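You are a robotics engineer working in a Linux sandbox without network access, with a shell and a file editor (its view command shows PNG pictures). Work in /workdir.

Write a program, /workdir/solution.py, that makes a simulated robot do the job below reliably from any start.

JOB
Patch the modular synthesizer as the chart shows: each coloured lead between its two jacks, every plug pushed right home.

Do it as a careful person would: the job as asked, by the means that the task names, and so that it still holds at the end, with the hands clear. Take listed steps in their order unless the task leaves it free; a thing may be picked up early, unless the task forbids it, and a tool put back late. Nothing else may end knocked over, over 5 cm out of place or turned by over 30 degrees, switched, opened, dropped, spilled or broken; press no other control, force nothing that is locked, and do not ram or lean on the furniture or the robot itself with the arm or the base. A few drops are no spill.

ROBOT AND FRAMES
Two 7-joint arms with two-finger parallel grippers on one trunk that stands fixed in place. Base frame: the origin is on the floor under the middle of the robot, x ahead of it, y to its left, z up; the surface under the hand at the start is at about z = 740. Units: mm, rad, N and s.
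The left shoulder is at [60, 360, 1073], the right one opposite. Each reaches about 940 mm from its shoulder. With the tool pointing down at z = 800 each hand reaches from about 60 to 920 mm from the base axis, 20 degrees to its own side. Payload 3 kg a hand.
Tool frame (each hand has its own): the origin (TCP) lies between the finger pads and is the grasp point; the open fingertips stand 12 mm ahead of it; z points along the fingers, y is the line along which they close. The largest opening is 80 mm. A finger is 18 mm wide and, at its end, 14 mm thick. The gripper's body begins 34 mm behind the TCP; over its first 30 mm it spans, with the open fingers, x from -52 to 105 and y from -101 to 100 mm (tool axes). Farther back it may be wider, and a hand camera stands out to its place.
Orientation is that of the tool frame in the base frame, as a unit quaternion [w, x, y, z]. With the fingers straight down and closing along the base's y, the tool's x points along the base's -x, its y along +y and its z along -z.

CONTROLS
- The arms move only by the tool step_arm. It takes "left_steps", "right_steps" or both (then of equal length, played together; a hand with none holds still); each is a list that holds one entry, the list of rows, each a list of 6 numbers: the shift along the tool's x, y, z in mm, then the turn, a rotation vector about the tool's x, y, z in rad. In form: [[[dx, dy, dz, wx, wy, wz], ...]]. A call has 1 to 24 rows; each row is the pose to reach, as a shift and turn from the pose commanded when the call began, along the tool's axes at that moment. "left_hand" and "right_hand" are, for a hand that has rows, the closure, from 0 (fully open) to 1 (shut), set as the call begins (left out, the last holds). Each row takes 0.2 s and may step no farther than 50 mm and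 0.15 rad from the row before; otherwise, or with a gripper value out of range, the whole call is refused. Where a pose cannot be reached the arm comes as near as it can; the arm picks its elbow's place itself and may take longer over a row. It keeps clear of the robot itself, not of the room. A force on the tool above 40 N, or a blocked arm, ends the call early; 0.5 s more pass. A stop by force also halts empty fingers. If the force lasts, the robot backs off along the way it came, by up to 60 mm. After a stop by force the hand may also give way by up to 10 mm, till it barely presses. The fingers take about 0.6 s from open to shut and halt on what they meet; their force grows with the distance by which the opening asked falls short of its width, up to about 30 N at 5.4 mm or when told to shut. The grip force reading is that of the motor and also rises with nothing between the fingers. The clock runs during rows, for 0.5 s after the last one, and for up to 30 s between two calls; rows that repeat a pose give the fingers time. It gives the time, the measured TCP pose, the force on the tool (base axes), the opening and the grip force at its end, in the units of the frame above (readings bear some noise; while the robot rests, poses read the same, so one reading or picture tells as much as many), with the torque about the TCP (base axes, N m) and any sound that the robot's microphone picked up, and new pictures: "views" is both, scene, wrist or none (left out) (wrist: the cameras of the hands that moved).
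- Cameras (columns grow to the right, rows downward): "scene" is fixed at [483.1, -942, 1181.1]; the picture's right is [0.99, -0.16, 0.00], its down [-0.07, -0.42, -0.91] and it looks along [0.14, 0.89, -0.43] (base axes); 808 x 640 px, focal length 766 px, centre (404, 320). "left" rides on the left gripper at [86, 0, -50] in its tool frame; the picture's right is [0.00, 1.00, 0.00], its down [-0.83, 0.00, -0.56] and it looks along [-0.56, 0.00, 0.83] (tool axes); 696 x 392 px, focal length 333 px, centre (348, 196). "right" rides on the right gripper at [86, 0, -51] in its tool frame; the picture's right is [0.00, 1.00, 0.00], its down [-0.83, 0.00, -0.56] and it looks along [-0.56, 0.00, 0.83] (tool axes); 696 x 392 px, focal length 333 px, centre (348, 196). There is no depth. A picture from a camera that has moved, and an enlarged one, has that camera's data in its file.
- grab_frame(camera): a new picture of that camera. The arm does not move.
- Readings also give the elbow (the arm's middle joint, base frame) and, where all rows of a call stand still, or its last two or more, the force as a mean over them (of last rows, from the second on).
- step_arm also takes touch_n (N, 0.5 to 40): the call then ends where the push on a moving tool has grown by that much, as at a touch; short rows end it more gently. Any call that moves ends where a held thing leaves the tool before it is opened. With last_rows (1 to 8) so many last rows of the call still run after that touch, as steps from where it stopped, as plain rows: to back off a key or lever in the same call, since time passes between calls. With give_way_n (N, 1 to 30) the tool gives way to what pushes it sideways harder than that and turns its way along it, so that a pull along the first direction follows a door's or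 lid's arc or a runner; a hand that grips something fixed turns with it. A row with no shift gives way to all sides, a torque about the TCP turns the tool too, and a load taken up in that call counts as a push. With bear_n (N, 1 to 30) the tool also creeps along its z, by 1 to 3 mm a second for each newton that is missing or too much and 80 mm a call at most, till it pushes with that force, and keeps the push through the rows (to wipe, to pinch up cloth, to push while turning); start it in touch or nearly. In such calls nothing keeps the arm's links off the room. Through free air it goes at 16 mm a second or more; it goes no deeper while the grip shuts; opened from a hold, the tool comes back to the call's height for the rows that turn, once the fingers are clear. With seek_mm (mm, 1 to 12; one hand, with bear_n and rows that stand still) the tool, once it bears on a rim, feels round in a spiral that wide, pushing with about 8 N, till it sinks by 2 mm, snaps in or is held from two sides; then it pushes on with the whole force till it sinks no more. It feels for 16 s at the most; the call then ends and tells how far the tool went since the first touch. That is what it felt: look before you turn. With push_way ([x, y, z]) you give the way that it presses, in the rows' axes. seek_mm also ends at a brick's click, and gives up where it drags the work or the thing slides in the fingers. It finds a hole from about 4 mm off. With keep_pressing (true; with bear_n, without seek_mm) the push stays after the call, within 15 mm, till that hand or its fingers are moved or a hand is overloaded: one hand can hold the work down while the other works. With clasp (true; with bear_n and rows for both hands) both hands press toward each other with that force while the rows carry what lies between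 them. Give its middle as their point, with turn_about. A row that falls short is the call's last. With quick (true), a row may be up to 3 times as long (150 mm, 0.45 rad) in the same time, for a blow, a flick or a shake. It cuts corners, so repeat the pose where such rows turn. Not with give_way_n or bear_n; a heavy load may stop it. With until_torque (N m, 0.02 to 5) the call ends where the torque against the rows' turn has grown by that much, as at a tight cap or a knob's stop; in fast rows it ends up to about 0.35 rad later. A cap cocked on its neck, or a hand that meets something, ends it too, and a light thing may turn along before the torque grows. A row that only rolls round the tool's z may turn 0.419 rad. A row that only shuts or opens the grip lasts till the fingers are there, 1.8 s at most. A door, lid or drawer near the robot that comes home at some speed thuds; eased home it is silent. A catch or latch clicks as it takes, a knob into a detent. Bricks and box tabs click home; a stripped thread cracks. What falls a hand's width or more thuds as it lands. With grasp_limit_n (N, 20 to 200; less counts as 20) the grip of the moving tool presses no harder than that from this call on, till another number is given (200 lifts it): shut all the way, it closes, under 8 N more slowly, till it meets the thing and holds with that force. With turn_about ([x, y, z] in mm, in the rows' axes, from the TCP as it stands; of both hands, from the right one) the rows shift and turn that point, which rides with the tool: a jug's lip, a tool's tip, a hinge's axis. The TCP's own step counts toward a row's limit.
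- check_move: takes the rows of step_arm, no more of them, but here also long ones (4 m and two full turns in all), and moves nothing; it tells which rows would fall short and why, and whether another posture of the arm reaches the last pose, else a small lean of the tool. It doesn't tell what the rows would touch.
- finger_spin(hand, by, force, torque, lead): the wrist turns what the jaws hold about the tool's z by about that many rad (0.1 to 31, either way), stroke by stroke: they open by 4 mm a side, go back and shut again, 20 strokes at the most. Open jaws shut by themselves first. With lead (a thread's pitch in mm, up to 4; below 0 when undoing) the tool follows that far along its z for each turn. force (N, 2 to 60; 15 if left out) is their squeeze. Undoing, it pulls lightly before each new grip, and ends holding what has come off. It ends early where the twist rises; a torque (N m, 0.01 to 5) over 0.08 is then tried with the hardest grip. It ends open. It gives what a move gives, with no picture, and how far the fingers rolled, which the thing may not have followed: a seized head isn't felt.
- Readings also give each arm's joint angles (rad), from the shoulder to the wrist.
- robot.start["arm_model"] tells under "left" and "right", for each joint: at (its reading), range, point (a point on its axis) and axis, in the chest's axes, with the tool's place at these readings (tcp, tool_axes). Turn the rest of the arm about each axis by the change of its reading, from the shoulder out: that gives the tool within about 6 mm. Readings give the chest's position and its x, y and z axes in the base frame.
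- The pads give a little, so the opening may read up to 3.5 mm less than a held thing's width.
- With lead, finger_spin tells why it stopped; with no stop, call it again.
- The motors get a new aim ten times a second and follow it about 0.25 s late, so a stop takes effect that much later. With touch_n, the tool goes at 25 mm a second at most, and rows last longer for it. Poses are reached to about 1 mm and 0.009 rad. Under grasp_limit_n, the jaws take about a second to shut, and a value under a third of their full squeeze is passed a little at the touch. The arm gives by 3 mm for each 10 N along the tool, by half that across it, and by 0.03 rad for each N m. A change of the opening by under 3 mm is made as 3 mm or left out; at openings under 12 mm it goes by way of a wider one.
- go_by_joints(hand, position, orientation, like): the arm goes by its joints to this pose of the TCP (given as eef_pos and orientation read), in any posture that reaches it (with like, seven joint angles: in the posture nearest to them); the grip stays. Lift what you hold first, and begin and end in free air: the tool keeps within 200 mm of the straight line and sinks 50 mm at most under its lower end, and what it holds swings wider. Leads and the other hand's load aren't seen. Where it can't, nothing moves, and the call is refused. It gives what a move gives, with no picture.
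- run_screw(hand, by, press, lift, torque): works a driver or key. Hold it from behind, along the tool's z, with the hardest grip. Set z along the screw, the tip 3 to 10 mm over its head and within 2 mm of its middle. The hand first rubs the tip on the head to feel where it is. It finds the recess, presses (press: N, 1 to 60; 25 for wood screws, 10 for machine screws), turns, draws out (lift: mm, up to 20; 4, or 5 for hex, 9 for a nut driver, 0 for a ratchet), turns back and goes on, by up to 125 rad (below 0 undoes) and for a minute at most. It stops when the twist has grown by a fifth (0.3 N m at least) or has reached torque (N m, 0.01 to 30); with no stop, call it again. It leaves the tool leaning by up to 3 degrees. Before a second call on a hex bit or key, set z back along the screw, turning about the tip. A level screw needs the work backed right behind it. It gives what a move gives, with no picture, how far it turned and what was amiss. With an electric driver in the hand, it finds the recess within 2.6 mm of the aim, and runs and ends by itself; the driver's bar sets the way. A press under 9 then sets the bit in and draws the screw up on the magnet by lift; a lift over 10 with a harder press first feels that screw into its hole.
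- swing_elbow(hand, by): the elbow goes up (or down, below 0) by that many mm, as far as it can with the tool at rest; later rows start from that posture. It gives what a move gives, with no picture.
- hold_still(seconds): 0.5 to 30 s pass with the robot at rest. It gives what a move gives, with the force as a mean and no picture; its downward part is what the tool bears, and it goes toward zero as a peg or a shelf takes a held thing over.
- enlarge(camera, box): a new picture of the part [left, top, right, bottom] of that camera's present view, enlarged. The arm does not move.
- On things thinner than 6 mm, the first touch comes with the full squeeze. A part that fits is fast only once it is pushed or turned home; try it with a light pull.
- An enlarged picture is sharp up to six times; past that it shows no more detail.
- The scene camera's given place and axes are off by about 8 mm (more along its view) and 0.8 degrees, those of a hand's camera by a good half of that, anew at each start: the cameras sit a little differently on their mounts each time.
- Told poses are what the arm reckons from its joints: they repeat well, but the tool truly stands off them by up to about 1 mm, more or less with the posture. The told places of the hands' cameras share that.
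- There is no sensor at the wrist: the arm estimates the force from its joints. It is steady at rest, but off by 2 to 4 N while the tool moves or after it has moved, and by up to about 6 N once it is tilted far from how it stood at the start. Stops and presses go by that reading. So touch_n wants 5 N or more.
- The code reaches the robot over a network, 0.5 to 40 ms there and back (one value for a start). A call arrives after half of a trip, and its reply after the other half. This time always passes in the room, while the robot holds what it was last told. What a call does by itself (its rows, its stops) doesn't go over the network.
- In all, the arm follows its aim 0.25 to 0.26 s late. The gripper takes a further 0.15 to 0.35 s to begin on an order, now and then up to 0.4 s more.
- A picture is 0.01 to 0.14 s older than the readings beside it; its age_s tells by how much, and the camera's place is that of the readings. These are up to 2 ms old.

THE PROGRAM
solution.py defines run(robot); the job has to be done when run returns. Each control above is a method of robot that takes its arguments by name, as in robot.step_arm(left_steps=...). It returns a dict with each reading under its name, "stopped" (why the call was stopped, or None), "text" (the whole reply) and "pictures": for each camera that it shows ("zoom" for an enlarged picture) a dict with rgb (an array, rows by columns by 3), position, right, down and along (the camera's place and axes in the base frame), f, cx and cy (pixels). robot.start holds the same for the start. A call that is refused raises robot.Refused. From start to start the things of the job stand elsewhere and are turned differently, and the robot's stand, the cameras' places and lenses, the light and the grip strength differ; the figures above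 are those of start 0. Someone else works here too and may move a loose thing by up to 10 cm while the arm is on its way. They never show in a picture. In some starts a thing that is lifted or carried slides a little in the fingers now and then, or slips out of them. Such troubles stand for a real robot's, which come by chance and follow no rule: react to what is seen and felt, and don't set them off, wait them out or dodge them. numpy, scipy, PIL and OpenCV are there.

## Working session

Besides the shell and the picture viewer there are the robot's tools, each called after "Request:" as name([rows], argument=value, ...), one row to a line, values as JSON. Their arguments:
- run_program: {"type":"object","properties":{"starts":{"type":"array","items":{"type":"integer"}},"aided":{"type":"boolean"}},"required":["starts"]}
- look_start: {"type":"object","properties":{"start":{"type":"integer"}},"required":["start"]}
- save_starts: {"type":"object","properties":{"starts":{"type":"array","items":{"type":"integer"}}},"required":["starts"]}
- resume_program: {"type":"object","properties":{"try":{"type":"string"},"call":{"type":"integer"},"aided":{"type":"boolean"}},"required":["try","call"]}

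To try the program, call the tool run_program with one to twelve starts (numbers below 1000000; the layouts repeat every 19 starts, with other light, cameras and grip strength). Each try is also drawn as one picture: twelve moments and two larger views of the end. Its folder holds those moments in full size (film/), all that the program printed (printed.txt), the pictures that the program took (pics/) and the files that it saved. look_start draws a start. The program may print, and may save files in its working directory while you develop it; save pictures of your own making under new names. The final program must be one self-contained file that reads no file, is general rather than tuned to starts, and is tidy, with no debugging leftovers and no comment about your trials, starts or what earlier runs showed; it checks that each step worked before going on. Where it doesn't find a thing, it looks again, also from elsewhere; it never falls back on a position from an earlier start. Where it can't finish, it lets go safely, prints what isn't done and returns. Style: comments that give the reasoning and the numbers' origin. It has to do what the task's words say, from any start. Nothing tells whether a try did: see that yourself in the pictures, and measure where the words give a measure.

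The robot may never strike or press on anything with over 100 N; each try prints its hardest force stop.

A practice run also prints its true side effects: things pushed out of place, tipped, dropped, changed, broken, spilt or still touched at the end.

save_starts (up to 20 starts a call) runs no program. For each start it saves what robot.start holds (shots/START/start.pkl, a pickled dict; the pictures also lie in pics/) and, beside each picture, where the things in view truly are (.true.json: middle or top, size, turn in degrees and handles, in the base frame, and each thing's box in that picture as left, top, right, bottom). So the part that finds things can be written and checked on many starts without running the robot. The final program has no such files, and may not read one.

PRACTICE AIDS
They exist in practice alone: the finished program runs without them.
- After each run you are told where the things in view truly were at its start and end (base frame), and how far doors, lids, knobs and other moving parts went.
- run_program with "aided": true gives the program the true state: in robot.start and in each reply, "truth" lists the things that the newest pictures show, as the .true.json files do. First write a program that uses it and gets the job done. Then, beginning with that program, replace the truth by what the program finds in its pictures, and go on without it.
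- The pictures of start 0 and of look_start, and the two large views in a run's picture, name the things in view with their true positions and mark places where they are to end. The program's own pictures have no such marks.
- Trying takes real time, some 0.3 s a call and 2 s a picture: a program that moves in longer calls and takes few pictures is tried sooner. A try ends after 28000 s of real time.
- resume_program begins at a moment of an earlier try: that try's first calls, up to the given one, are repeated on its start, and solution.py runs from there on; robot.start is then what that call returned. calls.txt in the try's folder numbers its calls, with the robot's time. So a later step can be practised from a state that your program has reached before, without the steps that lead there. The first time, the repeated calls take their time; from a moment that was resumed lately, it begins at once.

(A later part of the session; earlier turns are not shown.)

Request:
run_program(starts=[30,49,57,67,47,40,45,50,55,37,32,52])

```text
start 30: the program ran to its end; ended at 1824 s after 1070 calls; force stops 5, the hardest at 43 N; side effects: none; picture: runs/038_start30/film.png
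truly, at the start (base frame, mm): blue patch lead middle [670.0, 377.0, 743.0]; blue plug middle [570.0, 378.0, 746.0], turned 100.0 degrees; blue plug middle [576.0, 341.0, 746.0], turned 100.0 degrees; yellow patch lead middle [622.0, 244.0, 746.0]; yellow plug middle [526.0, 258.0, 746.0], turned 88.0 degrees; yellow plug middle [525.0, 220.0, 746.0], turned 88.0 degrees; purple patch lead middle [713.0, 273.0, 743.0]; purple plug middle [620.0, 238.0, 746.0], turned 121.0 degrees; purple plug middle [640.0, 205.0, 746.0], turned 121.0 degrees; green patch lead middle [665.0, -265.0, 743.0]; green plug middle [565.0, -269.0, 746.0], turned 103.0 degrees; green plug middle [574.0, -306.0, 746.0], turned 103.0 degrees; orange patch lead middle [660.0, -329.0, 743.0]; orange plug middle [562.0, -350.0, 746.0], turned 113.0 degrees; orange plug middle [577.0, -385.0, 746.0], turned 113.0 degrees; red patch lead middle [579.0, -404.0, 743.0]
truly, at the end (base frame, mm): blue patch lead middle [490.0, -201.0, 805.0]; blue plug middle [523.0, -184.0, 803.0], turned -85.0 degrees; blue plug middle [494.0, -246.0, 803.0], turned -135.0 degrees; yellow patch lead middle [710.0, 47.0, 825.0]; yellow plug middle [684.0, 79.0, 803.0], turned -30.0 degrees; yellow plug middle [656.0, 17.0, 803.0], turned -132.0 degrees; purple patch lead middle [571.0, -109.0, 822.0]; purple plug middle [537.0, -153.0, 803.0], turned 55.0 degrees; purple plug middle [566.0, -91.0, 803.0], turned 51.0 degrees; green patch lead middle [565.0, 211.0, 746.0]; green plug middle [633.0, 257.0, 747.0], turned -61.0 degrees; green plug middle [660.0, 225.0, 746.0], turned -84.0 degrees; orange patch lead middle [520.0, -101.0, 791.0]; orange plug middle [613.0, -76.0, 803.0], turned -92.0 degrees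; orange plug middle [424.0, -14.0, 746.0], turned 32.0 degrees; red patch lead middle [551.0, -74.0, 819.0]
truly, parts that move: amplifier gain knob turns from 0 (shut) to 270 (open) degrees: 135 at the start, 135 to 135 on the way, 135 at the end; filter peak knob turns from 0 (shut) to 270 (open) degrees: 135 at the start, 135 to 135 on the way, 135 at the end; sequencer tempo knob turns from 0 (shut) to 270 (open) degrees: 135 at the start, 135 to 135 on the way, 135 at the end; modulator rate knob turns from 0 (shut) to 270 (open) degrees: 135 at the start, 135 to 135 on the way, 135 at the end; oscillator tune knob turns from 0 (shut) to 270 (open) degrees: 135 at the start, 135 to 135 on the way, 135 at the end; envelope decay knob turns from 0 (shut) to 270 (open) degrees: 135 at the start, 135 to 135 on the way, 135 at the end
Trying anew, as a move was stopped in row 8 (right hand): the held thing left the tool; the commanded pose is now the measured one.
Trying anew, as a move was stopped in row 7 (right hand): the held thing left the tool; the commanded pose is now the measured one.
Trying anew, as the fingers find no room beside the green lead.
Trying anew, as a move was stopped in row 7 (right hand): the held thing left the tool; the commanded pose is now the measured one.
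Trying anew, as a move was stopped in row 8 (right hand): the held thing left the tool; the commanded pose is now the measured one.
Trying anew, as a move was stopped in row 7 (right hand): the held thing left the tool; the commanded pose is now the measured one.
Trying anew, as a move was stopped in row 8 (right hand): the held thing left the tool; the commanded pose is now the measured one.
Trying anew, as a move was stopped in row 6 (right hand): the held thing left the tool; the commanded pose is now the measured one.
Trying anew, as a move was stopped in row 7 (right hand): the held thing left the tool; the commanded pose is now the measured one.
Trying anew, as a move was stopped in row 5 (right hand): the held thing left the tool; the commanded pose is now the measured one.
Trying anew, as the green plug does not sit right in the right hand.
Trying anew, as the green lead is not where it was.
seated 9

start 49: the program ran to its end; ended at 1515 s after 848 calls; force stops 2, the hardest at 84 N; side effects: none; picture: runs/038_start49/film.png
truly, at the start (base frame, mm): blue patch lead middle [670.0, 378.0, 743.0]; blue plug middle [570.0, 379.0, 746.0], turned 100.0 degrees; blue plug middle [576.0, 341.0, 746.0], turned 100.0 degrees; yellow patch lead middle [622.0, 244.0, 746.0]; yellow plug middle [526.0, 258.0, 746.0], turned 88.0 degrees; yellow plug middle [525.0, 220.0, 746.0], turned 88.0 degrees; purple patch lead middle [713.0, 273.0, 743.0]; purple plug middle [620.0, 238.0, 746.0], turned 121.0 degrees; purple plug middle [639.0, 205.0, 746.0], turned 121.0 degrees; green patch lead middle [665.0, -264.0, 743.0]; green plug middle [565.0, -268.0, 746.0], turned 103.0 degrees; green plug middle [574.0, -305.0, 746.0], turned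 103.0 degrees; orange patch lead middle [660.0, -329.0, 743.0]; orange plug middle [563.0, -350.0, 746.0], turned 113.0 degrees; orange plug middle [577.0, -385.0, 746.0], turned 113.0 degrees; red patch lead middle [579.0, -403.0, 743.0]
truly, at the end (base frame, mm): blue patch lead middle [644.0, -218.0, 805.0]; blue plug middle [669.0, -190.0, 803.0], turned -62.0 degrees; blue plug middle [664.0, -258.0, 803.0], turned -108.0 degrees; yellow patch lead middle [752.0, 69.0, 823.0]; yellow plug middle [727.0, 113.0, 803.0], turned -71.0 degrees; yellow plug middle [722.0, 45.0, 803.0], turned -78.0 degrees; purple patch lead middle [681.0, -97.0, 821.0]; purple plug middle [676.0, -88.0, 804.0], turned -125.0 degrees; purple plug middle [672.0, -156.0, 803.0], turned -96.0 degrees; green patch lead middle [662.0, 51.0, 826.0]; green plug middle [689.0, 81.0, 803.0], turned -105.0 degrees; green plug middle [681.0, -20.0, 803.0], turned 160.0 degrees; orange patch lead middle [729.0, -143.0, 822.0]; orange plug middle [715.0, -57.0, 803.0], turned -72.0 degrees; orange plug middle [703.0, -227.0, 803.0], turned -132.0 degrees; red patch lead middle [657.0, -80.0, 821.0]
Trying anew, as a move was stopped in row 7 (right hand): the held thing left the tool; the commanded pose is now the measured one.
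Trying anew, as the green plug does not sit right in the right hand.
All leads are patched.
seated 12

start 57: the program ran to its end; ended at 1572 s after 906 calls; force stops 2, the hardest at 51 N; side effects: none; picture: runs/038_start57/film.png
truly, at the start (base frame, mm): blue patch lead middle [555.0, 276.0, 743.0]; blue plug middle [475.0, 323.0, 746.0], turned 56.0 degrees; blue plug middle [453.0, 292.0, 746.0], turned 56.0 degrees; yellow patch lead middle [615.0, 225.0, 743.0]; yellow plug middle [517.0, 248.0, 746.0], turned 88.0 degrees; yellow plug middle [516.0, 210.0, 746.0], turned 88.0 degrees; purple patch lead middle [606.0, 121.0, 743.0]; purple plug middle [515.0, 162.0, 746.0], turned 76.0 degrees; purple plug middle [506.0, 125.0, 746.0], turned 76.0 degrees; green patch lead middle [605.0, -246.0, 743.0]; green plug middle [536.0, -174.0, 746.0], turned 81.0 degrees; green plug middle [530.0, -212.0, 746.0], turned 81.0 degrees; orange patch lead middle [600.0, -383.0, 743.0]; orange plug middle [510.0, -340.0, 746.0], turned 75.0 degrees; orange plug middle [500.0, -376.0, 746.0], turned 75.0 degrees; red patch lead middle [693.0, -442.0, 743.0]
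truly, at the end (base frame, mm): blue patch lead middle [550.0, -182.0, 851.0]; blue plug middle [599.0, -142.0, 803.0], turned -63.0 degrees; blue plug middle [614.0, -209.0, 803.0], turned -79.0 degrees; yellow patch lead middle [536.0, 126.0, 826.0]; yellow plug middle [564.0, 164.0, 803.0], turned -88.0 degrees; yellow plug middle [580.0, 97.0, 803.0], turned -42.0 degrees; purple patch lead middle [548.0, -50.0, 822.0]; purple plug middle [576.0, -43.0, 803.0], turned -30.0 degrees; purple plug middle [591.0, -109.0, 803.0], turned -98.0 degrees; green patch lead middle [522.0, 77.0, 798.0]; green plug middle [560.0, 23.0, 803.0], turned -177.0 degrees; green plug middle [537.0, 122.0, 803.0], turned -90.0 degrees; orange patch lead middle [618.0, -92.0, 827.0]; orange plug middle [603.0, -2.0, 803.0], turned -49.0 degrees; orange plug middle [642.0, -168.0, 803.0], turned -173.0 degrees; red patch lead middle [563.0, -40.0, 832.0]
Trying anew, as the fingers find no room beside the purple lead.
Trying anew, as the purple lead is not where it was.
Trying anew, as the purple lead is not where it was.
Trying anew, as the fingers find no room beside the purple lead.
Trying anew, as a move was stopped in row 6 (left hand): the held thing left the tool; the commanded pose is now the measured one.
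Trying anew, as the yellow plug does not sit right in the left hand.
All leads are patched.
seated 12

start 67: the program ran to its end; ended at 1438 s after 863 calls; force stops 0; side effects: none; picture: runs/038_start67/film.png
truly, at the start (base frame, mm): blue patch lead middle [749.0, 421.0, 743.0]; blue plug middle [662.0, 471.0, 746.0], turned 71.0 degrees; blue plug middle [649.0, 436.0, 746.0], turned 71.0 degrees; yellow patch lead middle [613.0, 263.0, 743.0]; yellow plug middle [513.0, 254.0, 746.0], turned 106.0 degrees; yellow plug middle [524.0, 218.0, 746.0], turned 106.0 degrees; purple patch lead middle [825.0, 283.0, 743.0]; purple plug middle [725.0, 284.0, 746.0], turned 100.0 degrees; purple plug middle [731.0, 247.0, 746.0], turned 100.0 degrees; green patch lead middle [639.0, -207.0, 743.0]; green plug middle [541.0, -229.0, 746.0], turned 113.0 degrees; green plug middle [556.0, -263.0, 746.0], turned 113.0 degrees; orange patch lead middle [867.0, -380.0, 743.0]; orange plug middle [779.0, -334.0, 746.0], turned 73.0 degrees; orange plug middle [768.0, -370.0, 746.0], turned 73.0 degrees; red patch lead middle [770.0, -418.0, 743.0]
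truly, at the end (base frame, mm): blue patch lead middle [706.0, -143.0, 807.0]; blue plug middle [728.0, -120.0, 803.0], turned -49.0 degrees; blue plug middle [723.0, -188.0, 803.0], turned -119.0 degrees; yellow patch lead middle [743.0, 144.0, 827.0]; yellow plug middle [786.0, 182.0, 803.0], turned -76.0 degrees; yellow plug middle [781.0, 114.0, 803.0], turned -116.0 degrees; purple patch lead middle [745.0, -30.0, 821.0]; purple plug middle [735.0, -19.0, 803.0], turned -92.0 degrees; purple plug middle [731.0, -87.0, 803.0], turned -94.0 degrees; green patch lead middle [740.0, 77.0, 818.0]; green plug middle [747.0, 151.0, 803.0], turned -58.0 degrees; green plug middle [740.0, 49.0, 803.0], turned -155.0 degrees; orange patch lead middle [775.0, -69.0, 826.0]; orange plug middle [774.0, 13.0, 803.0], turned -71.0 degrees; orange plug middle [762.0, -157.0, 803.0], turned -106.0 degrees; red patch lead middle [754.0, 4.0, 833.0]
All leads are patched.
seated 12

start 47: the program ran to its end; ended at 1401 s after 824 calls; force stops 0; side effects: none; picture: runs/038_start47/film.png
truly, at the start (base frame, mm): blue patch lead middle [580.0, 396.0, 745.0]; blue plug middle [501.0, 457.0, 746.0], turned 64.0 degrees; blue plug middle [484.0, 423.0, 746.0], turned 64.0 degrees; yellow patch lead middle [676.0, 452.0, 743.0]; yellow plug middle [576.0, 443.0, 746.0], turned 106.0 degrees; yellow plug middle [587.0, 406.0, 746.0], turned 106.0 degrees; purple patch lead middle [650.0, 284.0, 743.0]; purple plug middle [561.0, 292.0, 746.0], turned 77.0 degrees; purple plug middle [552.0, 255.0, 746.0], turned 77.0 degrees; green patch lead middle [599.0, -161.0, 743.0]; green plug middle [500.0, -145.0, 746.0], turned 91.0 degrees; green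 plug middle [501.0, -183.0, 746.0], turned 91.0 degrees; orange patch lead middle [604.0, -280.0, 743.0]; orange plug middle [510.0, -245.0, 746.0], turned 81.0 degrees; orange plug middle [504.0, -282.0, 746.0], turned 80.0 degrees; red patch lead middle [614.0, -349.0, 743.0]
truly, at the end (base frame, mm): blue patch lead middle [615.0, -89.0, 808.0]; blue plug middle [641.0, -63.0, 803.0], turned -56.0 degrees; blue plug middle [635.0, -131.0, 803.0], turned -103.0 degrees; yellow patch lead middle [663.0, 199.0, 824.0]; yellow plug middle [704.0, 238.0, 803.0], turned -88.0 degrees; yellow plug middle [698.0, 170.0, 803.0], turned -142.0 degrees; purple patch lead middle [632.0, 21.0, 818.0]; purple plug middle [650.0, 38.0, 803.0], turned -21.0 degrees; purple plug middle [644.0, -30.0, 803.0], turned -110.0 degrees; green patch lead middle [670.0, 141.0, 819.0]; green plug middle [665.0, 208.0, 803.0], turned -67.0 degrees; green plug middle [656.0, 106.0, 803.0], turned -103.0 degrees; orange patch lead middle [654.0, -8.0, 841.0]; orange plug middle [674.0, -100.0, 803.0], turned 58.0 degrees; orange plug middle [689.0, 69.0, 803.0], turned 175.0 degrees; red patch lead middle [641.0, 41.0, 830.0]
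truly, parts that move: envelope decay knob turns from 0 (shut) to 270 (open) degrees: 135 at the start, 135 to 135 on the way, 135 at the end; sequencer tempo knob turns from 0 (shut) to 270 (open) degrees: 135 at the start, 135 to 135 on the way, 135 at the end; oscillator tune knob turns from 0 (shut) to 270 (open) degrees: 135 at the start, 135 to 135 on the way, 135 at the end; filter peak knob turns from 0 (shut) to 270 (open) degrees: 135 at the start, 135 to 135 on the way, 135 at the end; amplifier gain knob turns from 0 (shut) to 270 (open) degrees: 135 at the start, 135 to 135 on the way, 135 at the end; modulator rate knob turns from 0 (shut) to 270 (open) degrees: 135 at the start, 135 to 135 on the way, 135 at the end
All leads are patched.
seated 12

start 40: the program ran to its end; ended at 1376 s after 796 calls; force stops 0; side effects: none; picture: runs/038_start40/film.png
truly, at the start (base frame, mm): blue patch lead middle [572.0, 361.0, 743.0]; blue plug middle [506.0, 437.0, 746.0], turned 52.0 degrees; blue plug middle [482.0, 407.0, 746.0], turned 52.0 degrees; yellow patch lead middle [686.0, 349.0, 743.0]; yellow plug middle [594.0, 390.0, 746.0], turned 77.0 degrees; yellow plug middle [586.0, 352.0, 746.0], turned 77.0 degrees; purple patch lead middle [642.0, 119.0, 743.0]; purple plug middle [563.0, 180.0, 746.0], turned 63.0 degrees; purple plug middle [546.0, 146.0, 746.0], turned 63.0 degrees; green patch lead middle [591.0, -169.0, 743.0]; green plug middle [491.0, -170.0, 746.0], turned 101.0 degrees; green plug middle [498.0, -207.0, 746.0], turned 101.0 degrees; orange patch lead middle [595.0, -280.0, 743.0]; orange plug middle [500.0, -311.0, 746.0], turned 119.0 degrees; orange plug middle [518.0, -344.0, 746.0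], turned 119.0 degrees; red patch lead middle [752.0, -446.0, 743.0]
truly, at the end (base frame, mm): blue patch lead middle [694.0, -139.0, 824.0]; blue plug middle [677.0, -125.0, 803.0], turned -74.0 degrees; blue plug middle [677.0, -193.0, 803.0], turned -113.0 degrees; yellow patch lead middle [675.0, 140.0, 831.0]; yellow plug middle [717.0, 181.0, 803.0], turned -73.0 degrees; yellow plug middle [716.0, 113.0, 804.0], turned -109.0 degrees; purple patch lead middle [657.0, -47.0, 809.0]; purple plug middle [678.0, -23.0, 803.0], turned -36.0 degrees; purple plug middle [678.0, -91.0, 803.0], turned -115.0 degrees; green patch lead middle [694.0, 78.0, 815.0]; green plug middle [680.0, 148.0, 803.0], turned -41.0 degrees; green plug middle [679.0, 45.0, 803.0], turned -165.0 degrees; orange patch lead middle [734.0, -73.0, 823.0]; orange plug middle [715.0, 11.0, 803.0], turned -73.0 degrees; orange plug middle [713.0, -159.0, 803.0], turned -116.0 degrees; red patch lead middle [712.0, 2.0, 827.0]
truly, parts that move: amplifier gain knob turns from 0 (shut) to 270 (open) degrees: 135 at the start, 135 to 135 on the way, 135 at the end; filter peak knob turns from 0 (shut) to 270 (open) degrees: 135 at the start, 135 to 135 on the way, 135 at the end; envelope decay knob turns from 0 (shut) to 270 (open) degrees: 135 at the start, 135 to 135 on the way, 135 at the end; oscillator tune knob turns from 0 (shut) to 270 (open) degrees: 135 at the start, 135 to 135 on the way, 135 at the end; sequencer tempo knob turns from 0 (shut) to 270 (open) degrees: 135 at the start, 135 to 135 on the way, 135 at the end
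All leads are patched.
seated 12

start 45: the program ran to its end; ended at 1595 s after 917 calls; force stops 0; side effects: none; picture: runs/038_start45/film.png
truly, at the start (base frame, mm): blue patch lead middle [705.0, 454.0, 743.0]; blue plug middle [608.0, 479.0, 746.0], turned 86.0 degrees; blue plug middle [605.0, 441.0, 746.0], turned 86.0 degrees; yellow patch lead middle [567.0, 364.0, 743.0]; yellow plug middle [484.0, 419.0, 746.0], turned 67.0 degrees; yellow plug middle [469.0, 384.0, 746.0], turned 67.0 degrees; purple patch lead middle [656.0, 278.0, 743.0]; purple plug middle [568.0, 326.0, 746.0], turned 72.0 degrees; purple plug middle [556.0, 290.0, 746.0], turned 72.0 degrees; green patch lead middle [586.0, -122.0, 743.0]; green plug middle [487.0, -137.0, 746.0], turned 109.0 degrees; green plug middle [500.0, -173.0, 746.0], turned 109.0 degrees; orange patch lead middle [568.0, -339.0, 743.0]; orange plug middle [489.0, -277.0, 746.0], turned 62.0 degrees; orange plug middle [472.0, -311.0, 746.0], turned 62.0 degrees; red patch lead middle [755.0, -337.0, 743.0]
truly, at the end (base frame, mm): blue patch lead middle [569.0, -114.0, 827.0]; blue plug middle [623.0, -153.0, 803.0], turned -81.0 degrees; blue plug middle [621.0, -85.0, 803.0], turned 89.0 degrees; yellow patch lead middle [629.0, 204.0, 860.0]; yellow plug middle [649.0, 154.0, 803.0], turned 55.0 degrees; yellow plug middle [647.0, 222.0, 803.0], turned 108.0 degrees; purple patch lead middle [597.0, -6.0, 812.0]; purple plug middle [618.0, 17.0, 803.0], turned -28.0 degrees; purple plug middle [620.0, -51.0, 803.0], turned -109.0 degrees; green patch lead middle [580.0, 108.0, 825.0]; green plug middle [612.0, 187.0, 803.0], turned -64.0 degrees; green plug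 middle [615.0, 85.0, 803.0], turned -97.0 degrees; orange patch lead middle [664.0, -39.0, 825.0]; orange plug middle [658.0, -118.0, 803.0], turned 113.0 degrees; orange plug middle [653.0, 52.0, 803.0], turned 120.0 degrees; red patch lead middle [650.0, 42.0, 829.0]
truly, parts that move: amplifier gain knob turns from 0 (shut) to 270 (open) degrees: 135 at the start, 135 to 135 on the way, 135 at the end; sequencer tempo knob turns from 0 (shut) to 270 (open) degrees: 135 at the start, 135 to 135 on the way, 135 at the end; oscillator tune knob turns from 0 (shut) to 270 (open) degrees: 135 at the start, 135 to 135 on the way, 135 at the end; envelope decay knob turns from 0 (shut) to 270 (open) degrees: 135 at the start, 135 to 135 on the way, 135 at the end; filter peak knob turns from 0 (shut) to 270 (open) degrees: 135 at the start, 135 to 135 on the way, 135 at the end; modulator rate knob turns from 0 (shut) to 270 (open) degrees: 135 at the start, 135 to 135 on the way, 135 at the end
Trying anew, as the fingers find no room beside the green lead.
Trying anew, as the fingers find no room beside the green lead.
Trying anew, as the fingers find no room beside the green lead.
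Trying anew, as the fingers find no room beside the green lead.
Trying anew, as the fingers find no room beside the green lead.
All leads are patched.
seated 12

start 50: the program ran to its end; ended at 1298 s after 759 calls; force stops 0; side effects: none; picture: runs/038_start50/film.png
truly, at the start (base frame, mm): blue patch lead middle [628.0, 309.0, 743.0]; blue plug middle [567.0, 226.0, 746.0], turned 121.0 degrees; yellow patch lead middle [756.0, 282.0, 743.0]; yellow plug middle [659.0, 306.0, 746.0], turned 87.0 degrees; yellow plug middle [657.0, 269.0, 746.0], turned 87.0 degrees; purple patch lead middle [638.0, 92.0, 743.0]; purple plug middle [558.0, 152.0, 746.0], turned 64.0 degrees; purple plug middle [541.0, 118.0, 746.0], turned 64.0 degrees; green patch lead middle [644.0, -214.0, 791.0]; green plug middle [579.0, -184.0, 746.0], turned 85.0 degrees; green plug middle [576.0, -222.0, 746.0], turned 85.0 degrees; orange patch lead middle [722.0, -325.0, 743.0]; orange plug middle [629.0, -363.0, 746.0], turned 123.0 degrees; orange plug middle [650.0, -395.0, 746.0], turned 123.0 degrees; red patch lead middle [653.0, -456.0, 743.0]; red plug middle [558.0, -424.0, 746.0], turned 82.0 degrees
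truly, at the end (base frame, mm): blue patch lead middle [649.0, -219.0, 804.0]; blue plug middle [673.0, -183.0, 803.0], turned -106.0 degrees; blue plug middle [674.0, -251.0, 803.0], turned -104.0 degrees; yellow patch lead middle [742.0, 90.0, 823.0]; yellow plug middle [708.0, 124.0, 803.0], turned -56.0 degrees; yellow plug middle [709.0, 55.0, 803.0], turned -106.0 degrees; purple patch lead middle [681.0, -143.0, 830.0]; purple plug middle [673.0, -80.0, 803.0], turned -63.0 degrees; purple plug middle [673.0, -148.0, 803.0], turned -94.0 degrees; green patch lead middle [661.0, 32.0, 817.0]; green plug middle [673.0, 89.0, 803.0], turned -63.0 degrees; green plug middle [673.0, -13.0, 803.0], turned -118.0 degrees; orange patch lead middle [698.0, -144.0, 853.0]; orange plug middle [709.0, -47.0, 803.0], turned -74.0 degrees; orange plug middle [709.0, -216.0, 803.0], turned -126.0 degrees; red patch lead middle [691.0, -91.0, 825.0]
truly, parts that move: sequencer tempo knob turns from 0 (shut) to 270 (open) degrees: 135 at the start, 135 to 135 on the way, 135 at the end; amplifier gain knob turns from 0 (shut) to 270 (open) degrees: 135 at the start, 135 to 135 on the way, 135 at the end; oscillator tune knob turns from 0 (shut) to 270 (open) degrees: 135 at the start, 135 to 135 on the way, 135 at the end; filter peak knob turns from 0 (shut) to 270 (open) degrees: 135 at the start, 135 to 135 on the way, 135 at the end; envelope decay knob turns from 0 (shut) to 270 (open) degrees: 135 at the start, 135 to 135 on the way, 135 at the end; modulator rate knob turns from 0 (shut) to 270 (open) degrees: 135 at the start, 135 to 135 on the way, 135 at the end
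All leads are patched.
seated 12

start 55: the program ran to its end; ended at 1304 s after 781 calls; force stops 2, the hardest at 40 N; side effects: none; picture: runs/038_start55/film.png
truly, at the start (base frame, mm): blue patch lead middle [594.0, 363.0, 743.0]; blue plug middle [494.0, 373.0, 746.0], turned 95.0 degrees; blue plug middle [497.0, 335.0, 746.0], turned 95.0 degrees; yellow patch lead middle [800.0, 327.0, 743.0]; yellow plug middle [703.0, 304.0, 746.0], turned 114.0 degrees; yellow plug middle [718.0, 269.0, 746.0], turned 114.0 degrees; purple patch lead middle [648.0, 159.0, 743.0]; purple plug middle [548.0, 168.0, 746.0], turned 96.0 degrees; purple plug middle [552.0, 130.0, 746.0], turned 95.0 degrees; green patch lead middle [643.0, -300.0, 743.0]; green plug middle [538.0, -296.0, 746.0], turned 95.0 degrees; green plug middle [555.0, -335.0, 746.0], turned 97.0 degrees; orange patch lead middle [617.0, -379.0, 743.0]; orange plug middle [521.0, -395.0, 746.0], turned 109.0 degrees; orange plug middle [529.0, -433.0, 746.0], turned 113.0 degrees; red patch lead middle [768.0, -528.0, 743.0]
truly, at the end (base frame, mm): blue patch lead middle [697.0, -223.0, 807.0]; blue plug middle [711.0, -192.0, 803.0], turned -40.0 degrees; blue plug middle [731.0, -257.0, 803.0], turned -105.0 degrees; yellow patch lead middle [703.0, 86.0, 840.0]; yellow plug middle [675.0, 46.0, 803.0], turned -43.0 degrees; yellow plug middle [655.0, 111.0, 803.0], turned 136.0 degrees; purple patch lead middle [717.0, -126.0, 831.0]; purple plug middle [681.0, -95.0, 803.0], turned -33.0 degrees; purple plug middle [701.0, -160.0, 803.0], turned -102.0 degrees; green patch lead middle [648.0, -4.0, 815.0]; green plug middle [631.0, 68.0, 803.0], turned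 -47.0 degrees; green plug middle [661.0, -29.0, 803.0], turned -140.0 degrees; orange patch lead middle [746.0, -132.0, 833.0]; orange plug middle [705.0, -52.0, 803.0], turned -53.0 degrees; orange plug middle [755.0, -214.0, 803.0], turned -112.0 degrees; red patch lead middle [703.0, -64.0, 825.0]
All leads are patched.
seated 12

start 37: the program ran to its end; ended at 1531 s after 893 calls; force stops 0; side effects: none; picture: runs/038_start37/film.png
truly, at the start (base frame, mm): blue patch lead middle [741.0, 386.0, 743.0]; blue plug middle [655.0, 438.0, 746.0], turned 69.0 degrees; blue plug middle [642.0, 403.0, 746.0], turned 69.0 degrees; yellow patch lead middle [532.0, 341.0, 743.0]; yellow plug middle [436.0, 311.0, 746.0], turned 118.0 degrees; yellow plug middle [454.0, 277.0, 746.0], turned 118.0 degrees; purple patch lead middle [587.0, 101.0, 743.0]; purple plug middle [513.0, 168.0, 746.0], turned 59.0 degrees; purple plug middle [493.0, 136.0, 746.0], turned 59.0 degrees; green patch lead middle [548.0, -124.0, 743.0]; green plug middle [452.0, -154.0, 746.0], turned 119.0 degrees; green plug middle [470.0, -187.0, 746.0], turned 119.0 degrees; orange patch lead middle [586.0, -335.0, 743.0]; orange plug middle [488.0, -318.0, 746.0], turned 90.0 degrees; orange plug middle [488.0, -356.0, 746.0], turned 90.0 degrees; red patch lead middle [669.0, -417.0, 743.0]
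truly, at the end (base frame, mm): blue patch lead middle [610.0, -153.0, 823.0]; blue plug middle [593.0, -138.0, 803.0], turned -83.0 degrees; blue plug middle [594.0, -206.0, 803.0], turned -115.0 degrees; yellow patch lead middle [589.0, 133.0, 839.0]; yellow plug middle [630.0, 167.0, 803.0], turned -24.0 degrees; yellow plug middle [630.0, 99.0, 803.0], turned -102.0 degrees; purple patch lead middle [583.0, -68.0, 824.0]; purple plug middle [594.0, -37.0, 803.0], turned -49.0 degrees; purple plug middle [594.0, -104.0, 803.0], turned -99.0 degrees; green patch lead middle [565.0, 58.0, 822.0]; green plug middle [594.0, 134.0, 803.0], turned -70.0 degrees; green plug middle [594.0, 32.0, 803.0], turned -137.0 degrees; orange patch lead middle [593.0, -83.0, 821.0]; orange plug middle [630.0, -172.0, 803.0], turned 76.0 degrees; orange plug middle [630.0, -2.0, 803.0], turned 106.0 degrees; red patch lead middle [585.0, -25.0, 827.0]
Trying anew, as the fingers find no room beside the purple lead.
Trying anew, as the purple lead is not where it was.
Trying anew, as the fingers find no room beside the green lead.
Trying anew, as the fingers find no room beside the green lead.
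Trying anew, as the fingers find no room beside the green lead.
Trying anew, as the fingers find no room beside the green lead.
All leads are patched.
seated 12

start 32: the program ran to its end; ended at 1500 s after 841 calls; force stops 1, the hardest at 40 N; side effects: none; picture: runs/038_start32/film.png
truly, at the start (base frame, mm): blue patch lead middle [647.0, 487.0, 743.0]; blue plug middle [546.0, 480.0, 746.0], turned 105.0 degrees; blue plug middle [556.0, 444.0, 746.0], turned 105.0 degrees; yellow patch lead middle [603.0, 399.0, 743.0]; yellow plug middle [503.0, 403.0, 746.0], turned 98.0 degrees; yellow plug middle [508.0, 366.0, 746.0], turned 98.0 degrees; purple patch lead middle [556.0, 274.0, 743.0]; purple plug middle [466.0, 231.0, 746.0], turned 126.0 degrees; purple plug middle [489.0, 201.0, 746.0], turned 126.0 degrees; green patch lead middle [579.0, -188.0, 743.0]; green plug middle [522.0, -129.0, 746.0], turned 113.0 degrees; green plug middle [537.0, -164.0, 746.0], turned 113.0 degrees; orange patch lead middle [602.0, -316.0, 743.0]; orange plug middle [521.0, -257.0, 746.0], turned 65.0 degrees; orange plug middle [505.0, -292.0, 746.0], turned 65.0 degrees; red patch lead middle [630.0, -397.0, 743.0]
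truly, at the end (base frame, mm): blue patch lead middle [580.0, -128.0, 804.0]; blue plug middle [610.0, -151.0, 803.0], turned -62.0 degrees; blue plug middle [611.0, -83.0, 803.0], turned 64.0 degrees; yellow patch lead middle [679.0, 194.0, 825.0]; yellow plug middle [652.0, 222.0, 803.0], turned -50.0 degrees; yellow plug middle [651.0, 154.0, 803.0], turned -93.0 degrees; purple patch lead middle [578.0, -30.0, 810.0]; purple plug middle [612.0, -49.0, 803.0], turned -52.0 degrees; purple plug middle [613.0, 19.0, 803.0], turned 91.0 degrees; green patch lead middle [538.0, 216.0, 775.0]; green plug middle [615.0, 189.0, 803.0], turned -26.0 degrees; green plug middle [545.0, 257.0, 750.0], turned 60.0 degrees; orange patch lead middle [570.0, -68.0, 817.0]; orange plug middle [647.0, -118.0, 803.0], turned 84.0 degrees; orange plug middle [469.0, -128.0, 748.0], turned -53.0 degrees; red patch lead middle [645.0, 39.0, 823.0]
Trying anew, as the green plug did not go into its jack.
Trying anew, as the green lead is not where it was.
Trying anew, as the fingers find no room beside the green lead.
Trying anew, as the green lead is not where it was.
Trying anew, as the green lead is not where it was.
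Trying anew, as the green lead is not where it was.
Trying anew, as the green lead is not where it was.
Trying anew, as the green lead is not where it was.
Trying anew, as the green lead is not where it was.
Trying anew, as the green lead is not where it was.
seated 10

start 52: the program ran to its end; ended at 1346 s after 767 calls; force stops 1, the hardest at 40 N; side effects: none; picture: runs/038_start52/film.png
truly, at the start (base frame, mm): blue patch lead middle [633.0, 240.0, 743.0]; blue plug middle [538.0, 272.0, 746.0], turned 82.0 degrees; blue plug middle [532.0, 235.0, 746.0], turned 82.0 degrees; yellow patch lead middle [794.0, 275.0, 743.0]; yellow plug middle [697.0, 297.0, 746.0], turned 88.0 degrees; yellow plug middle [695.0, 259.0, 746.0], turned 87.0 degrees; purple patch lead middle [603.0, 187.0, 743.0]; purple plug middle [503.0, 197.0, 746.0], turned 96.0 degrees; purple plug middle [507.0, 159.0, 746.0], turned 96.0 degrees; green patch lead middle [583.0, -312.0, 744.0]; green plug middle [508.0, -248.0, 746.0], turned 62.0 degrees; green plug middle [488.0, -280.0, 746.0], turned 60.0 degrees; orange patch lead middle [573.0, -353.0, 745.0]; orange plug middle [478.0, -387.0, 746.0], turned 120.0 degrees; orange plug middle [498.0, -418.0, 746.0], turned 119.0 degrees; red patch lead middle [806.0, -470.0, 743.0]
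truly, at the end (base frame, mm): blue patch lead middle [675.0, -193.0, 821.0]; blue plug middle [686.0, -186.0, 803.0], turned -26.0 degrees; blue plug middle [685.0, -254.0, 803.0], turned -129.0 degrees; yellow patch lead middle [683.0, 81.0, 818.0]; yellow plug middle [727.0, 51.0, 803.0], turned -67.0 degrees; yellow plug middle [728.0, 119.0, 803.0], turned 32.0 degrees; purple patch lead middle [714.0, -105.0, 823.0]; purple plug middle [688.0, -84.0, 803.0], turned -72.0 degrees; purple plug middle [687.0, -152.0, 803.0], turned -116.0 degrees; green patch lead middle [687.0, 12.0, 815.0]; green plug middle [692.0, 86.0, 803.0], turned -67.0 degrees; green plug middle [690.0, -16.0, 803.0], turned -136.0 degrees; orange patch lead middle [738.0, -134.0, 827.0]; orange plug middle [722.0, -221.0, 803.0], turned 54.0 degrees; orange plug middle [725.0, -50.0, 803.0], turned 86.0 degrees; red patch lead middle [723.0, -62.0, 822.0]
truly, parts that move: modulator rate knob turns from 0 (shut) to 270 (open) degrees: 135 at the start, 135 to 135 on the way, 135 at the end; envelope decay knob turns from 0 (shut) to 270 (open) degrees: 135 at the start, 135 to 135 on the way, 135 at the end; filter peak knob turns from 0 (shut) to 270 (open) degrees: 135 at the start, 135 to 135 on the way, 135 at the end; amplifier gain knob turns from 0 (shut) to 270 (open) degrees: 135 at the start, 135 to 135 on the way, 135 at the end; oscillator tune knob turns from 0 (shut) to 270 (open) degrees: 135 at the start, 135 to 135 on the way, 135 at the end; sequencer tempo knob turns from 0 (shut) to 270 (open) degrees: 135 at the start, 135 to 135 on the way, 135 at the end
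Trying anew, as the fingers find no room beside the orange lead.
All leads are patched.
seated 12
```

```bash
cd /workdir; python3 dev/sum.py 038_start30 038_start49 038_start57 038_start32 | cut -c1-200; cat dev/t6.py
```

```text
#### 038_start30
r3 c122 green a- j1 R 554 -271 745 -166 0 plug PIN !! a move was r:held thing left tool
r4 c155 green a- j1 R 522 -317 745 -138 0 plug PIN !! a move was r:held thing left tool
r5 c196 green a- j- R 531 -334 745 -101 0 plug PIN !! fingers find no room beside green lead
r8 c327 green a- j1 R 505 -338 745 -128 0 plug PIN !! a move was r:held thing left tool
r9 c361 green a- j- R 512 -340 745 -111 0 plug PIN !! a move was r:held thing left tool
r10 c410 green a- j1 R 489 -387 745 -113 0 plug PIN !! a move was r:held thing left tool
r11 c443 green a- j- R 481 -385 745 -127 0 plug PIN !! a move was r:held thing left tool
r12 c476 green a- j6 R 413 -380 745 -159 0 plug PIN !! a move was r:held thing left tool
r13 c511 green a- j- R 411 -379 745 -160 0 plug PIN !! a move was r:held thing left tool
r14 c547 purple a- j- L 711 245 741 31 0 cord 
r16 c626 purple a11 j8 R 407 -155 745 -178 0 plug  {refused} [in F 6.74] ok
r19 c783 green a- j1 R 437 -442 745 -127 0 plug PIN !! a move was r:held thing left tool
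r20 c820 green a- j- R 457 -429 745 -125 0 plug 
r21 c844 green a- j6 R 450 -128 745 143 0 plug  !! green plug does not sit right in right hand
r23 c930 green a6 j1 L 621 250 745 -176 -30 plug  !! green lead is not where it was (chk 2 m0.83 z-1.6 s1.0) (chk 3 m0.98 z-1.6 s1.0) (chk 6 m0.0 z0. s0.0) (chk 6 m0.0 z0. s0.0) (chk 6 m0.0 z0. s0.0)
r24 c967 orange a- j7 R 556 -381 745 -116 0 plug PIN [in F 5.35] {pressed False} {home ['heard: snap']}
END seated [2, 3, 5, 7, 8, 10, 11, 12, 15] real 4975 s
#### 038_start49
r1 c24 green a- j1 R 555 -270 746 -166 0 plug PIN !! a move was r:held thing left tool
r2 c57 green a- j- R 573 -285 744 -145 0 plug PIN
r5 c206 green a- j1 R 505 -165 746 -62 0 plug  !! green plug does not sit right in right hand
r10 c458 purple a- j- L 688 282 742 37 0 cord 
r15 c685 green a- j- R 565 -153 746 -107 -55 plug 
r17 c758 green a1 j- L 597 75 747 -113 -68 plug 
END seated [1, 2, 3, 5, 6, 7, 8, 10, 11, 12, 13, 15] real 46
#### 038_start57
r2 c90 purple a11 j- R 510 -2 742 -123 -40 cord 
r3 c112 purple a11 j- L 491 -85 742 166 0 cord  !! fingers find no room beside purple lead
r4 c130 purple a11 j- L 504 -23 742 178 0 cord  !! purple lead is not where it was
r5 c144 purple a11 j- R 491 -118 742 -160 0 cord  !! purple lead is not where it was
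r6 c158 purple a11 j- R 463 -73 742 -14 0 cord  !! fingers find no room beside purple lead
r7 c177 purple a11 j- - 
r8 c189 purple a11 j- L 503 -69 742 165 0 cord 
r9 c210 purple a11 j8 R 425 -80 745 165 0 plug  {refused} [in F 5.58] ok
r11 c332 green a1 j6 L 419 213 745 -150 0 plug  {refused} [in F 5.85] ok
r13 c437 blue a15 j12 R 387 -178 745 176 0 plug  {refused} [in F 2.83] ok
r14 c490 yellow a- j3 L 504 210 745 177 0 plug PIN !! a move was l:held thing left tool
r15 c522 yellow a- j3 L 481 184 745 -167 0 plug PIN !! yellow plug does not sit right in left hand
r17 c624 red a5 j10 R 347 -5 745 168 0 plug  {refused} [in F 1.23] ok
r19 c729 orange a7 j13 R 420 -65 745 151 0 plug  {refused} [in F 4.05] ok
END seated [1, 2, 3, 5, 6, 7, 8, 10, 11, 12, 13, 15] real 49
#### 038_start32
r2 c90 green a1 j6 L 532 193 745 -170 0 plug  {refused} [in F -8.89] !! green plug did not go into its jack
r3 c138 green a1 j6 L 472 188 745 27 0 plug  !! green lead is not where it was
r4 c168 green a1 j- L 469 226 746 20 0 plug  !! fingers find no room beside green lead
r5 c191 green a1 j6 L 482 229 745 16 15 plug  !! green lead is not where it was
r6 c206 green a1 j- -  [in F 3.62] ok
r7 c245 green a1 j6 L 502 138 745 -171 0 plug  !! green lead is not where it was
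r8 c260 green a1 j- L 509 143 745 -176 0 plug  !! green lead is not where it was
r9 c274 green a1 j6 - 
r10 c286 green a1 j- L 475 187 742 148 20 cord  !! green lead is not where it was
r11 c300 green a1 j- L 539 167 742 172 0 cord  !! green lead is not where it was
r12 c314 green a1 j6 L 481 217 745 150 0 plug  !! green lead is not where it was
r13 c328 green a1 j6 L 496 221 745 148 -15 plug  !! green lead is not where it was
r14 c342 green a1 j- - 
r23 c763 orange a- j- R 562 -346 742 -15 0 cord 
END seated [1, 2, 3, 5, 8, 10, 11, 12, 13, 15] real 4386 s
import pickle,glob,sys,numpy as np
for run in sys.argv[1:]:
    last=None;o=[]
    for i,f in enumerate(sorted(glob.glob(f'/workdir/runs/{run}/state*.pkl'))):
        p,y=pickle.load(open(f,'rb'))['panel']
        if last is None or np.linalg.norm(p-last[0])>3 or abs(y-last[1])>1:
            o.append(f'r{i+1}:({p[0]:.0f},{p[1]:.0f},{y:.0f})'); last=(p,y)
    print(run,*o)
```

```bash
cd /workdir; python3 dev/t6.py $(ls runs | grep ^038); python3 dev/sum.py 038_start67 038_start47 038_start40 038_start45 038_start50 038_start55 038_start37 038_start52 | cut -c1-200; grep -H "passed its limit" runs/038*/log.txt | sed 's/q=\[[^]]*\]//; s/stopped in row [0-9]* //; s/: the force on the tool passed its limit//; s/(the readings.*//' | cut -c6-190
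```

```text
038_start30 r1:(682,-72,-3) r5:(662,-69,-10) r6:(640,-79,-16) r10:(635,-88,-16) r11:(624,-97,-18) r12:(622,-105,-17) r13:(616,-118,-17) r14:(611,-120,-17) r15:(604,-122,-19) r22:(616,-137,-14) r24:(588,-68,-19)
038_start32 r1:(613,35,-1)
038_start37 r1:(594,-19,-0)
038_start40 r1:(681,-6,-1)
038_start45 r1:(622,35,0) r13:(616,35,2)
038_start47 r1:(657,51,-4) r3:(651,54,-5)
038_start49 r1:(682,-71,-3) r3:(672,-66,-6) r4:(681,-73,-3) r9:(677,-71,-4)
038_start50 r1:(674,-63,0)
038_start52 r1:(689,-67,-1)
038_start55 r1:(688,-68,13) r4:(676,-79,17)
038_start57 r1:(606,-2,1) r2:(600,-4,3) r16:(595,-8,5) r17:(570,-26,13)
038_start67 r1:(737,-2,-4)
#### 038_start67
r5 c242 red a- j5 R 658 -442 745 -148 0 plug  [in F 6.03] {pressed False} {home ['heard: snap']} (chk 5 m0.94 z4.1 s1.0) {pinched [ 3.4  1.2 -0. ] [ 0.9  0.4 -0. ]} {home ['heard: snap']}
r7 c397 orange a- j- R 770 -374 745 163 0 plug 
r8 c419 purple a- j- L 822 305 742 14 40 cord PIN
r12 c607 orange a13 j7 R 574 -158 745 -149 0 plug  [in F 6.62] {pressed False} {home ['heard: snap']} (chk 8 m0.39 z-5.5 s0.98) (chk 10 m0.72 z-1.6 s1.0) (chk 13 m1.0 z-2. s1.0)
r14 c742 yellow a2 j3 R 600 180 745 150 0 plug  [in F 3.74] ok (chk 7 m0.91 z2.5 s1.0) (chk 8 m0.54 z-0.5 s0.28) {pinched [-5.6  6.1 -0. ] [-1.  -0.3  0. ]} {home ['heard: snap']} (chk 8 m0.52 z-1. s0
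END seated [1, 2, 3, 5, 6, 7, 8, 10, 11, 12, 13, 15] real 47
#### 038_start47
r4 c211 purple a11 j8 L 439 -1 745 170 0 plug  [in F 6.29] {pressed False} {home ['heard: snap']}
r7 c386 red a- j5 R 502 -335 745 -178 0 plug  [in F 4.6] {pressed False} {home ['heard: snap']} (chk 5 m0.94 z3.4 s1.0) {pinched [5.7 3.  0. ] [ 0.9  0.5 -0. ]} {home ['heard: snap']}
r9 c545 yellow a- j- L 580 441 746 -165 0 plug 
r12 c675 orange a- j- R 575 -297 742 -13 0 cord 
END seated [1, 2, 3, 5, 6, 7, 8, 10, 11, 12, 13, 15] real 43
#### 038_start40
r9 c471 orange a- j- R 583 -313 742 -152 0 cord 
r12 c599 yellow a- j- L 561 318 742 -94 0 cord 
r14 c672 yellow a2 j3 R 537 181 745 137 0 plug  [in F 5.45] ok (chk 5 m0.68 z5.8 s1.0) (chk 7 m0.96 z-1.7 s1.0) (chk 6 m0.68 z-4.1 s1.0) (chk 12 m0.59 z-1.8 s0.73) {pinched [2.2 2.3 0. ] [ 0.6  0.8 -0
END seated [1, 2, 3, 5, 6, 7, 8, 10, 11, 12, 13, 15] real 42
#### 038_start45
r2 c89 green a1 j- L 540 226 742 -173 0 cord  !! fingers find no room beside green lead
r3 c108 green a1 j- L 546 131 742 160 20 cord  !! fingers find no room beside green lead
r4 c125 green a1 j- R 535 162 742 -175 0 cord  !! fingers find no room beside green lead
r5 c143 green a1 j- - 
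r6 c156 green a1 j- L 549 146 742 162 20 cord  !! fingers find no room beside green lead
r7 c174 green a1 j- - 
r8 c186 green a1 j- L 541 150 742 154 20 cord  !! fingers find no room beside green lead
r9 c204 green a1 j- - 
r10 c216 green a1 j- -  [in T 1.91] ok
r11 c253 green a1 j6 L 507 107 746 -122 -30 plug  {refused} [in F 4.25] ok
r13 c374 purple a11 j8 L 444 -41 746 -144 0 plug  {refused} [in F 3.61] ok
r18 c643 yellow a- j- L 538 428 742 -3 0 cord 
r21 c772 orange a- j- R 535 -348 742 -34 0 cord 
r23 c846 orange a13 j7 R 512 -248 746 -103 0 plug  [in F 2.93] ok (chk 2 m1.0 z-1.8 s1.0) (chk 10 m1.0 z-1.7 s1.0)
END seated [1, 2, 3, 5, 6, 7, 8, 10, 11, 12, 13, 15] real 49
#### 038_start50
r6 c307 red a5 j10 L 476 17 745 161 0 plug  [in F 3.17] {pressed False} {home ['heard: snap']} (chk 10 m0.87 z1.6 s1.0)
r7 c380 blue a- j- L 601 302 742 55 0 cord 
r9 c456 blue a15 j- R 595 -321 742 -91 0 cord 
r14 c682 orange a7 j13 L 517 -53 745 135 0 plug  [in F 0.44] ok (chk 2 m0.98 z-2.4 s1.0) (chk 10 m0.81 z1.8 s1.0) (chk 11 m0.52 z-1.6 s0.57) (chk 11 m0.66 z-2.6 s1.0)
END seated [1, 2, 3, 5, 6, 7, 8, 10, 11, 12, 13, 15] real 41
#### 038_start55
r2 c91 green a1 j6 R 473 29 746 166 0 plug  [in F 4.45] {pressed False} {home ['heard: snap']} (chk 6 m0.88 z1.9 s1.0)
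r12 c668 yellow a3 j2 L 522 -74 746 -121 0 plug  {refused} [in F 6.4] ok (chk 6 m0.8 z3.2 s1.0) {home ['heard: snap']} (chk 6 m0.46 z-4.5 s1.0)
END seated [1, 2, 3, 5, 6, 7, 8, 10, 11, 12, 13, 15] real 41
#### 038_start37
r2 c90 purple a11 j- R 512 -102 743 -174 0 cord  !! fingers find no room beside purple lead
r3 c109 purple a11 j- R 514 -136 743 -175 0 cord  !! purple lead is not where it was
r4 c123 purple a11 j- - 
r7 c248 green a1 j- R 515 153 743 -177 0 cord  !! fingers find no room beside green lead
r8 c267 green a1 j- L 497 119 743 131 40 cord  !! fingers find no room beside green lead
r9 c285 green a1 j- L 502 115 743 132 40 cord  !! fingers find no room beside green lead
r10 c303 green a1 j- - 
r11 c316 green a1 j- L 513 124 743 177 0 cord  !! fingers find no room beside green lead
r12 c334 green a1 j- - 
r13 c348 green a1 j6 L 435 36 746 -136 0 plug  {refused} [in F 4.44] ok
r17 c560 red a5 j10 R 366 64 746 163 0 plug  {refused} [in F 1.11] ok
r19 c682 yellow a3 j2 L 448 153 746 -161 0 plug  {refused} [in F 2.1] ok
r20 c735 orange a- j- R 561 -359 743 -3 0 cord PIN
END seated [1, 2, 3, 5, 6, 7, 8, 10, 11, 12, 13, 15] real 47
#### 038_start52
r7 c325 red a- j5 R 694 -484 745 -163 0 plug  [in F 6.58] {pressed False} {home ['heard: snap']} (chk 5 m1.0 z3.4 s1.0) {pinched [3.6 1.6 0. ] [ 0.9  0.4 -0. ]} {home ['heard: snap']}
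r9 c479 orange a- j- R 490 -326 742 -98 0 cord  !! fingers find no room beside orange lead
r10 c496 orange a- j- R 515 -302 742 -125 0 cord 
r12 c568 orange a7 j- L 581 -4 745 109 55 plug 
END seated [1, 2, 3, 5, 6, 7, 8, 10, 11, 12, 13, 15] real 42
038_start30/log.txt:    c70 t=126.6 press R p=[ 671.3 -257.3  818.6] F=[-0.3 -0.9  1. ] op=9.6  ey=-362   (right hand) at 43 N 
038_start30/log.txt:    c178 t=307.8 draw_out R p=[ 520.5 -319.2  752.3] F=[ 0.8 -0.4  0.8] op=9.9  ey=-398   (left hand) at 40 N 
038_start30/log.txt:    c384 t=663.0 draw_out R p=[ 511.8 -340.6  752.7] F=[ 0.7 -0.9 -0.5] op=9.9  ey=-401   (left hand) at 40 N 
038_start30/log.txt:    c392 t=672.2 press L p=[715.8 -40.9 804.7] F=[-0.8  2.5  1.6] op=14.1  ey=234   (left hand) at 40 N 
038_start30/log.txt:    c992 t=1707.8 draw_out R p=[ 512.  -409.9  765.1] F=[-1.5 -3.3  1.8] op=10.2  ey=-386   (left hand) at 40 N 
038_start32/log.txt:    c281 t=513.3 touch_down L p=[552.4 157.1 764.7] F=[ 2.  -3.   2.4] op=0.0  ey=313 {'touch_n': 6}  (left hand) at 40 N 
038_start49/log.txt:    c90 t=152.7 draw_out R p=[ 612.7 -270.7 1041.2] F=[ 4.9  1.5 -2.8] op=5.8  ey=-359   (left hand) at 84 N 
038_start49/log.txt:    c152 t=280.6 press R p=[ 672.5 -259.7  818.3] F=[ 1.   1.3 -1.1] op=10.2  ey=-367   (right hand) at 50 N 
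038_start52/log.txt:    c70 t=124.3 press R p=[ 686.1 -152.6  817.4] F=[ 1.7  0.8 -0.6] op=10.3  ey=-347  ['heard: snap'] (right hand) at 40 N 
038_start55/log.txt:    c152 t=247.8 press L p=[676.2 -15.6 836.4] F=[-0.6  1.6  1.6] op=5.5  ey=214   (left hand) at 40 N 
038_start55/log.txt:    c192 t=316.8 draw_out L p=[467.1 124.4 768.3] F=[-0.5  1.   0.5] op=10.4  ey=290   (right hand) at 40 N 
038_start57/log.txt:    c328 t=589.0 press L p=[592.2 146.7 813.2] F=[-3.1  3.4  3. ] op=10.8  ey=279   (left hand) at 51 N 
038_start57/log.txt:    c543 t=946.2 press R p=[664.9 -70.6 804.1] F=[-1.9 -0.4  1.2] op=14.0  ey=-307   (right hand) at 40 N 
```

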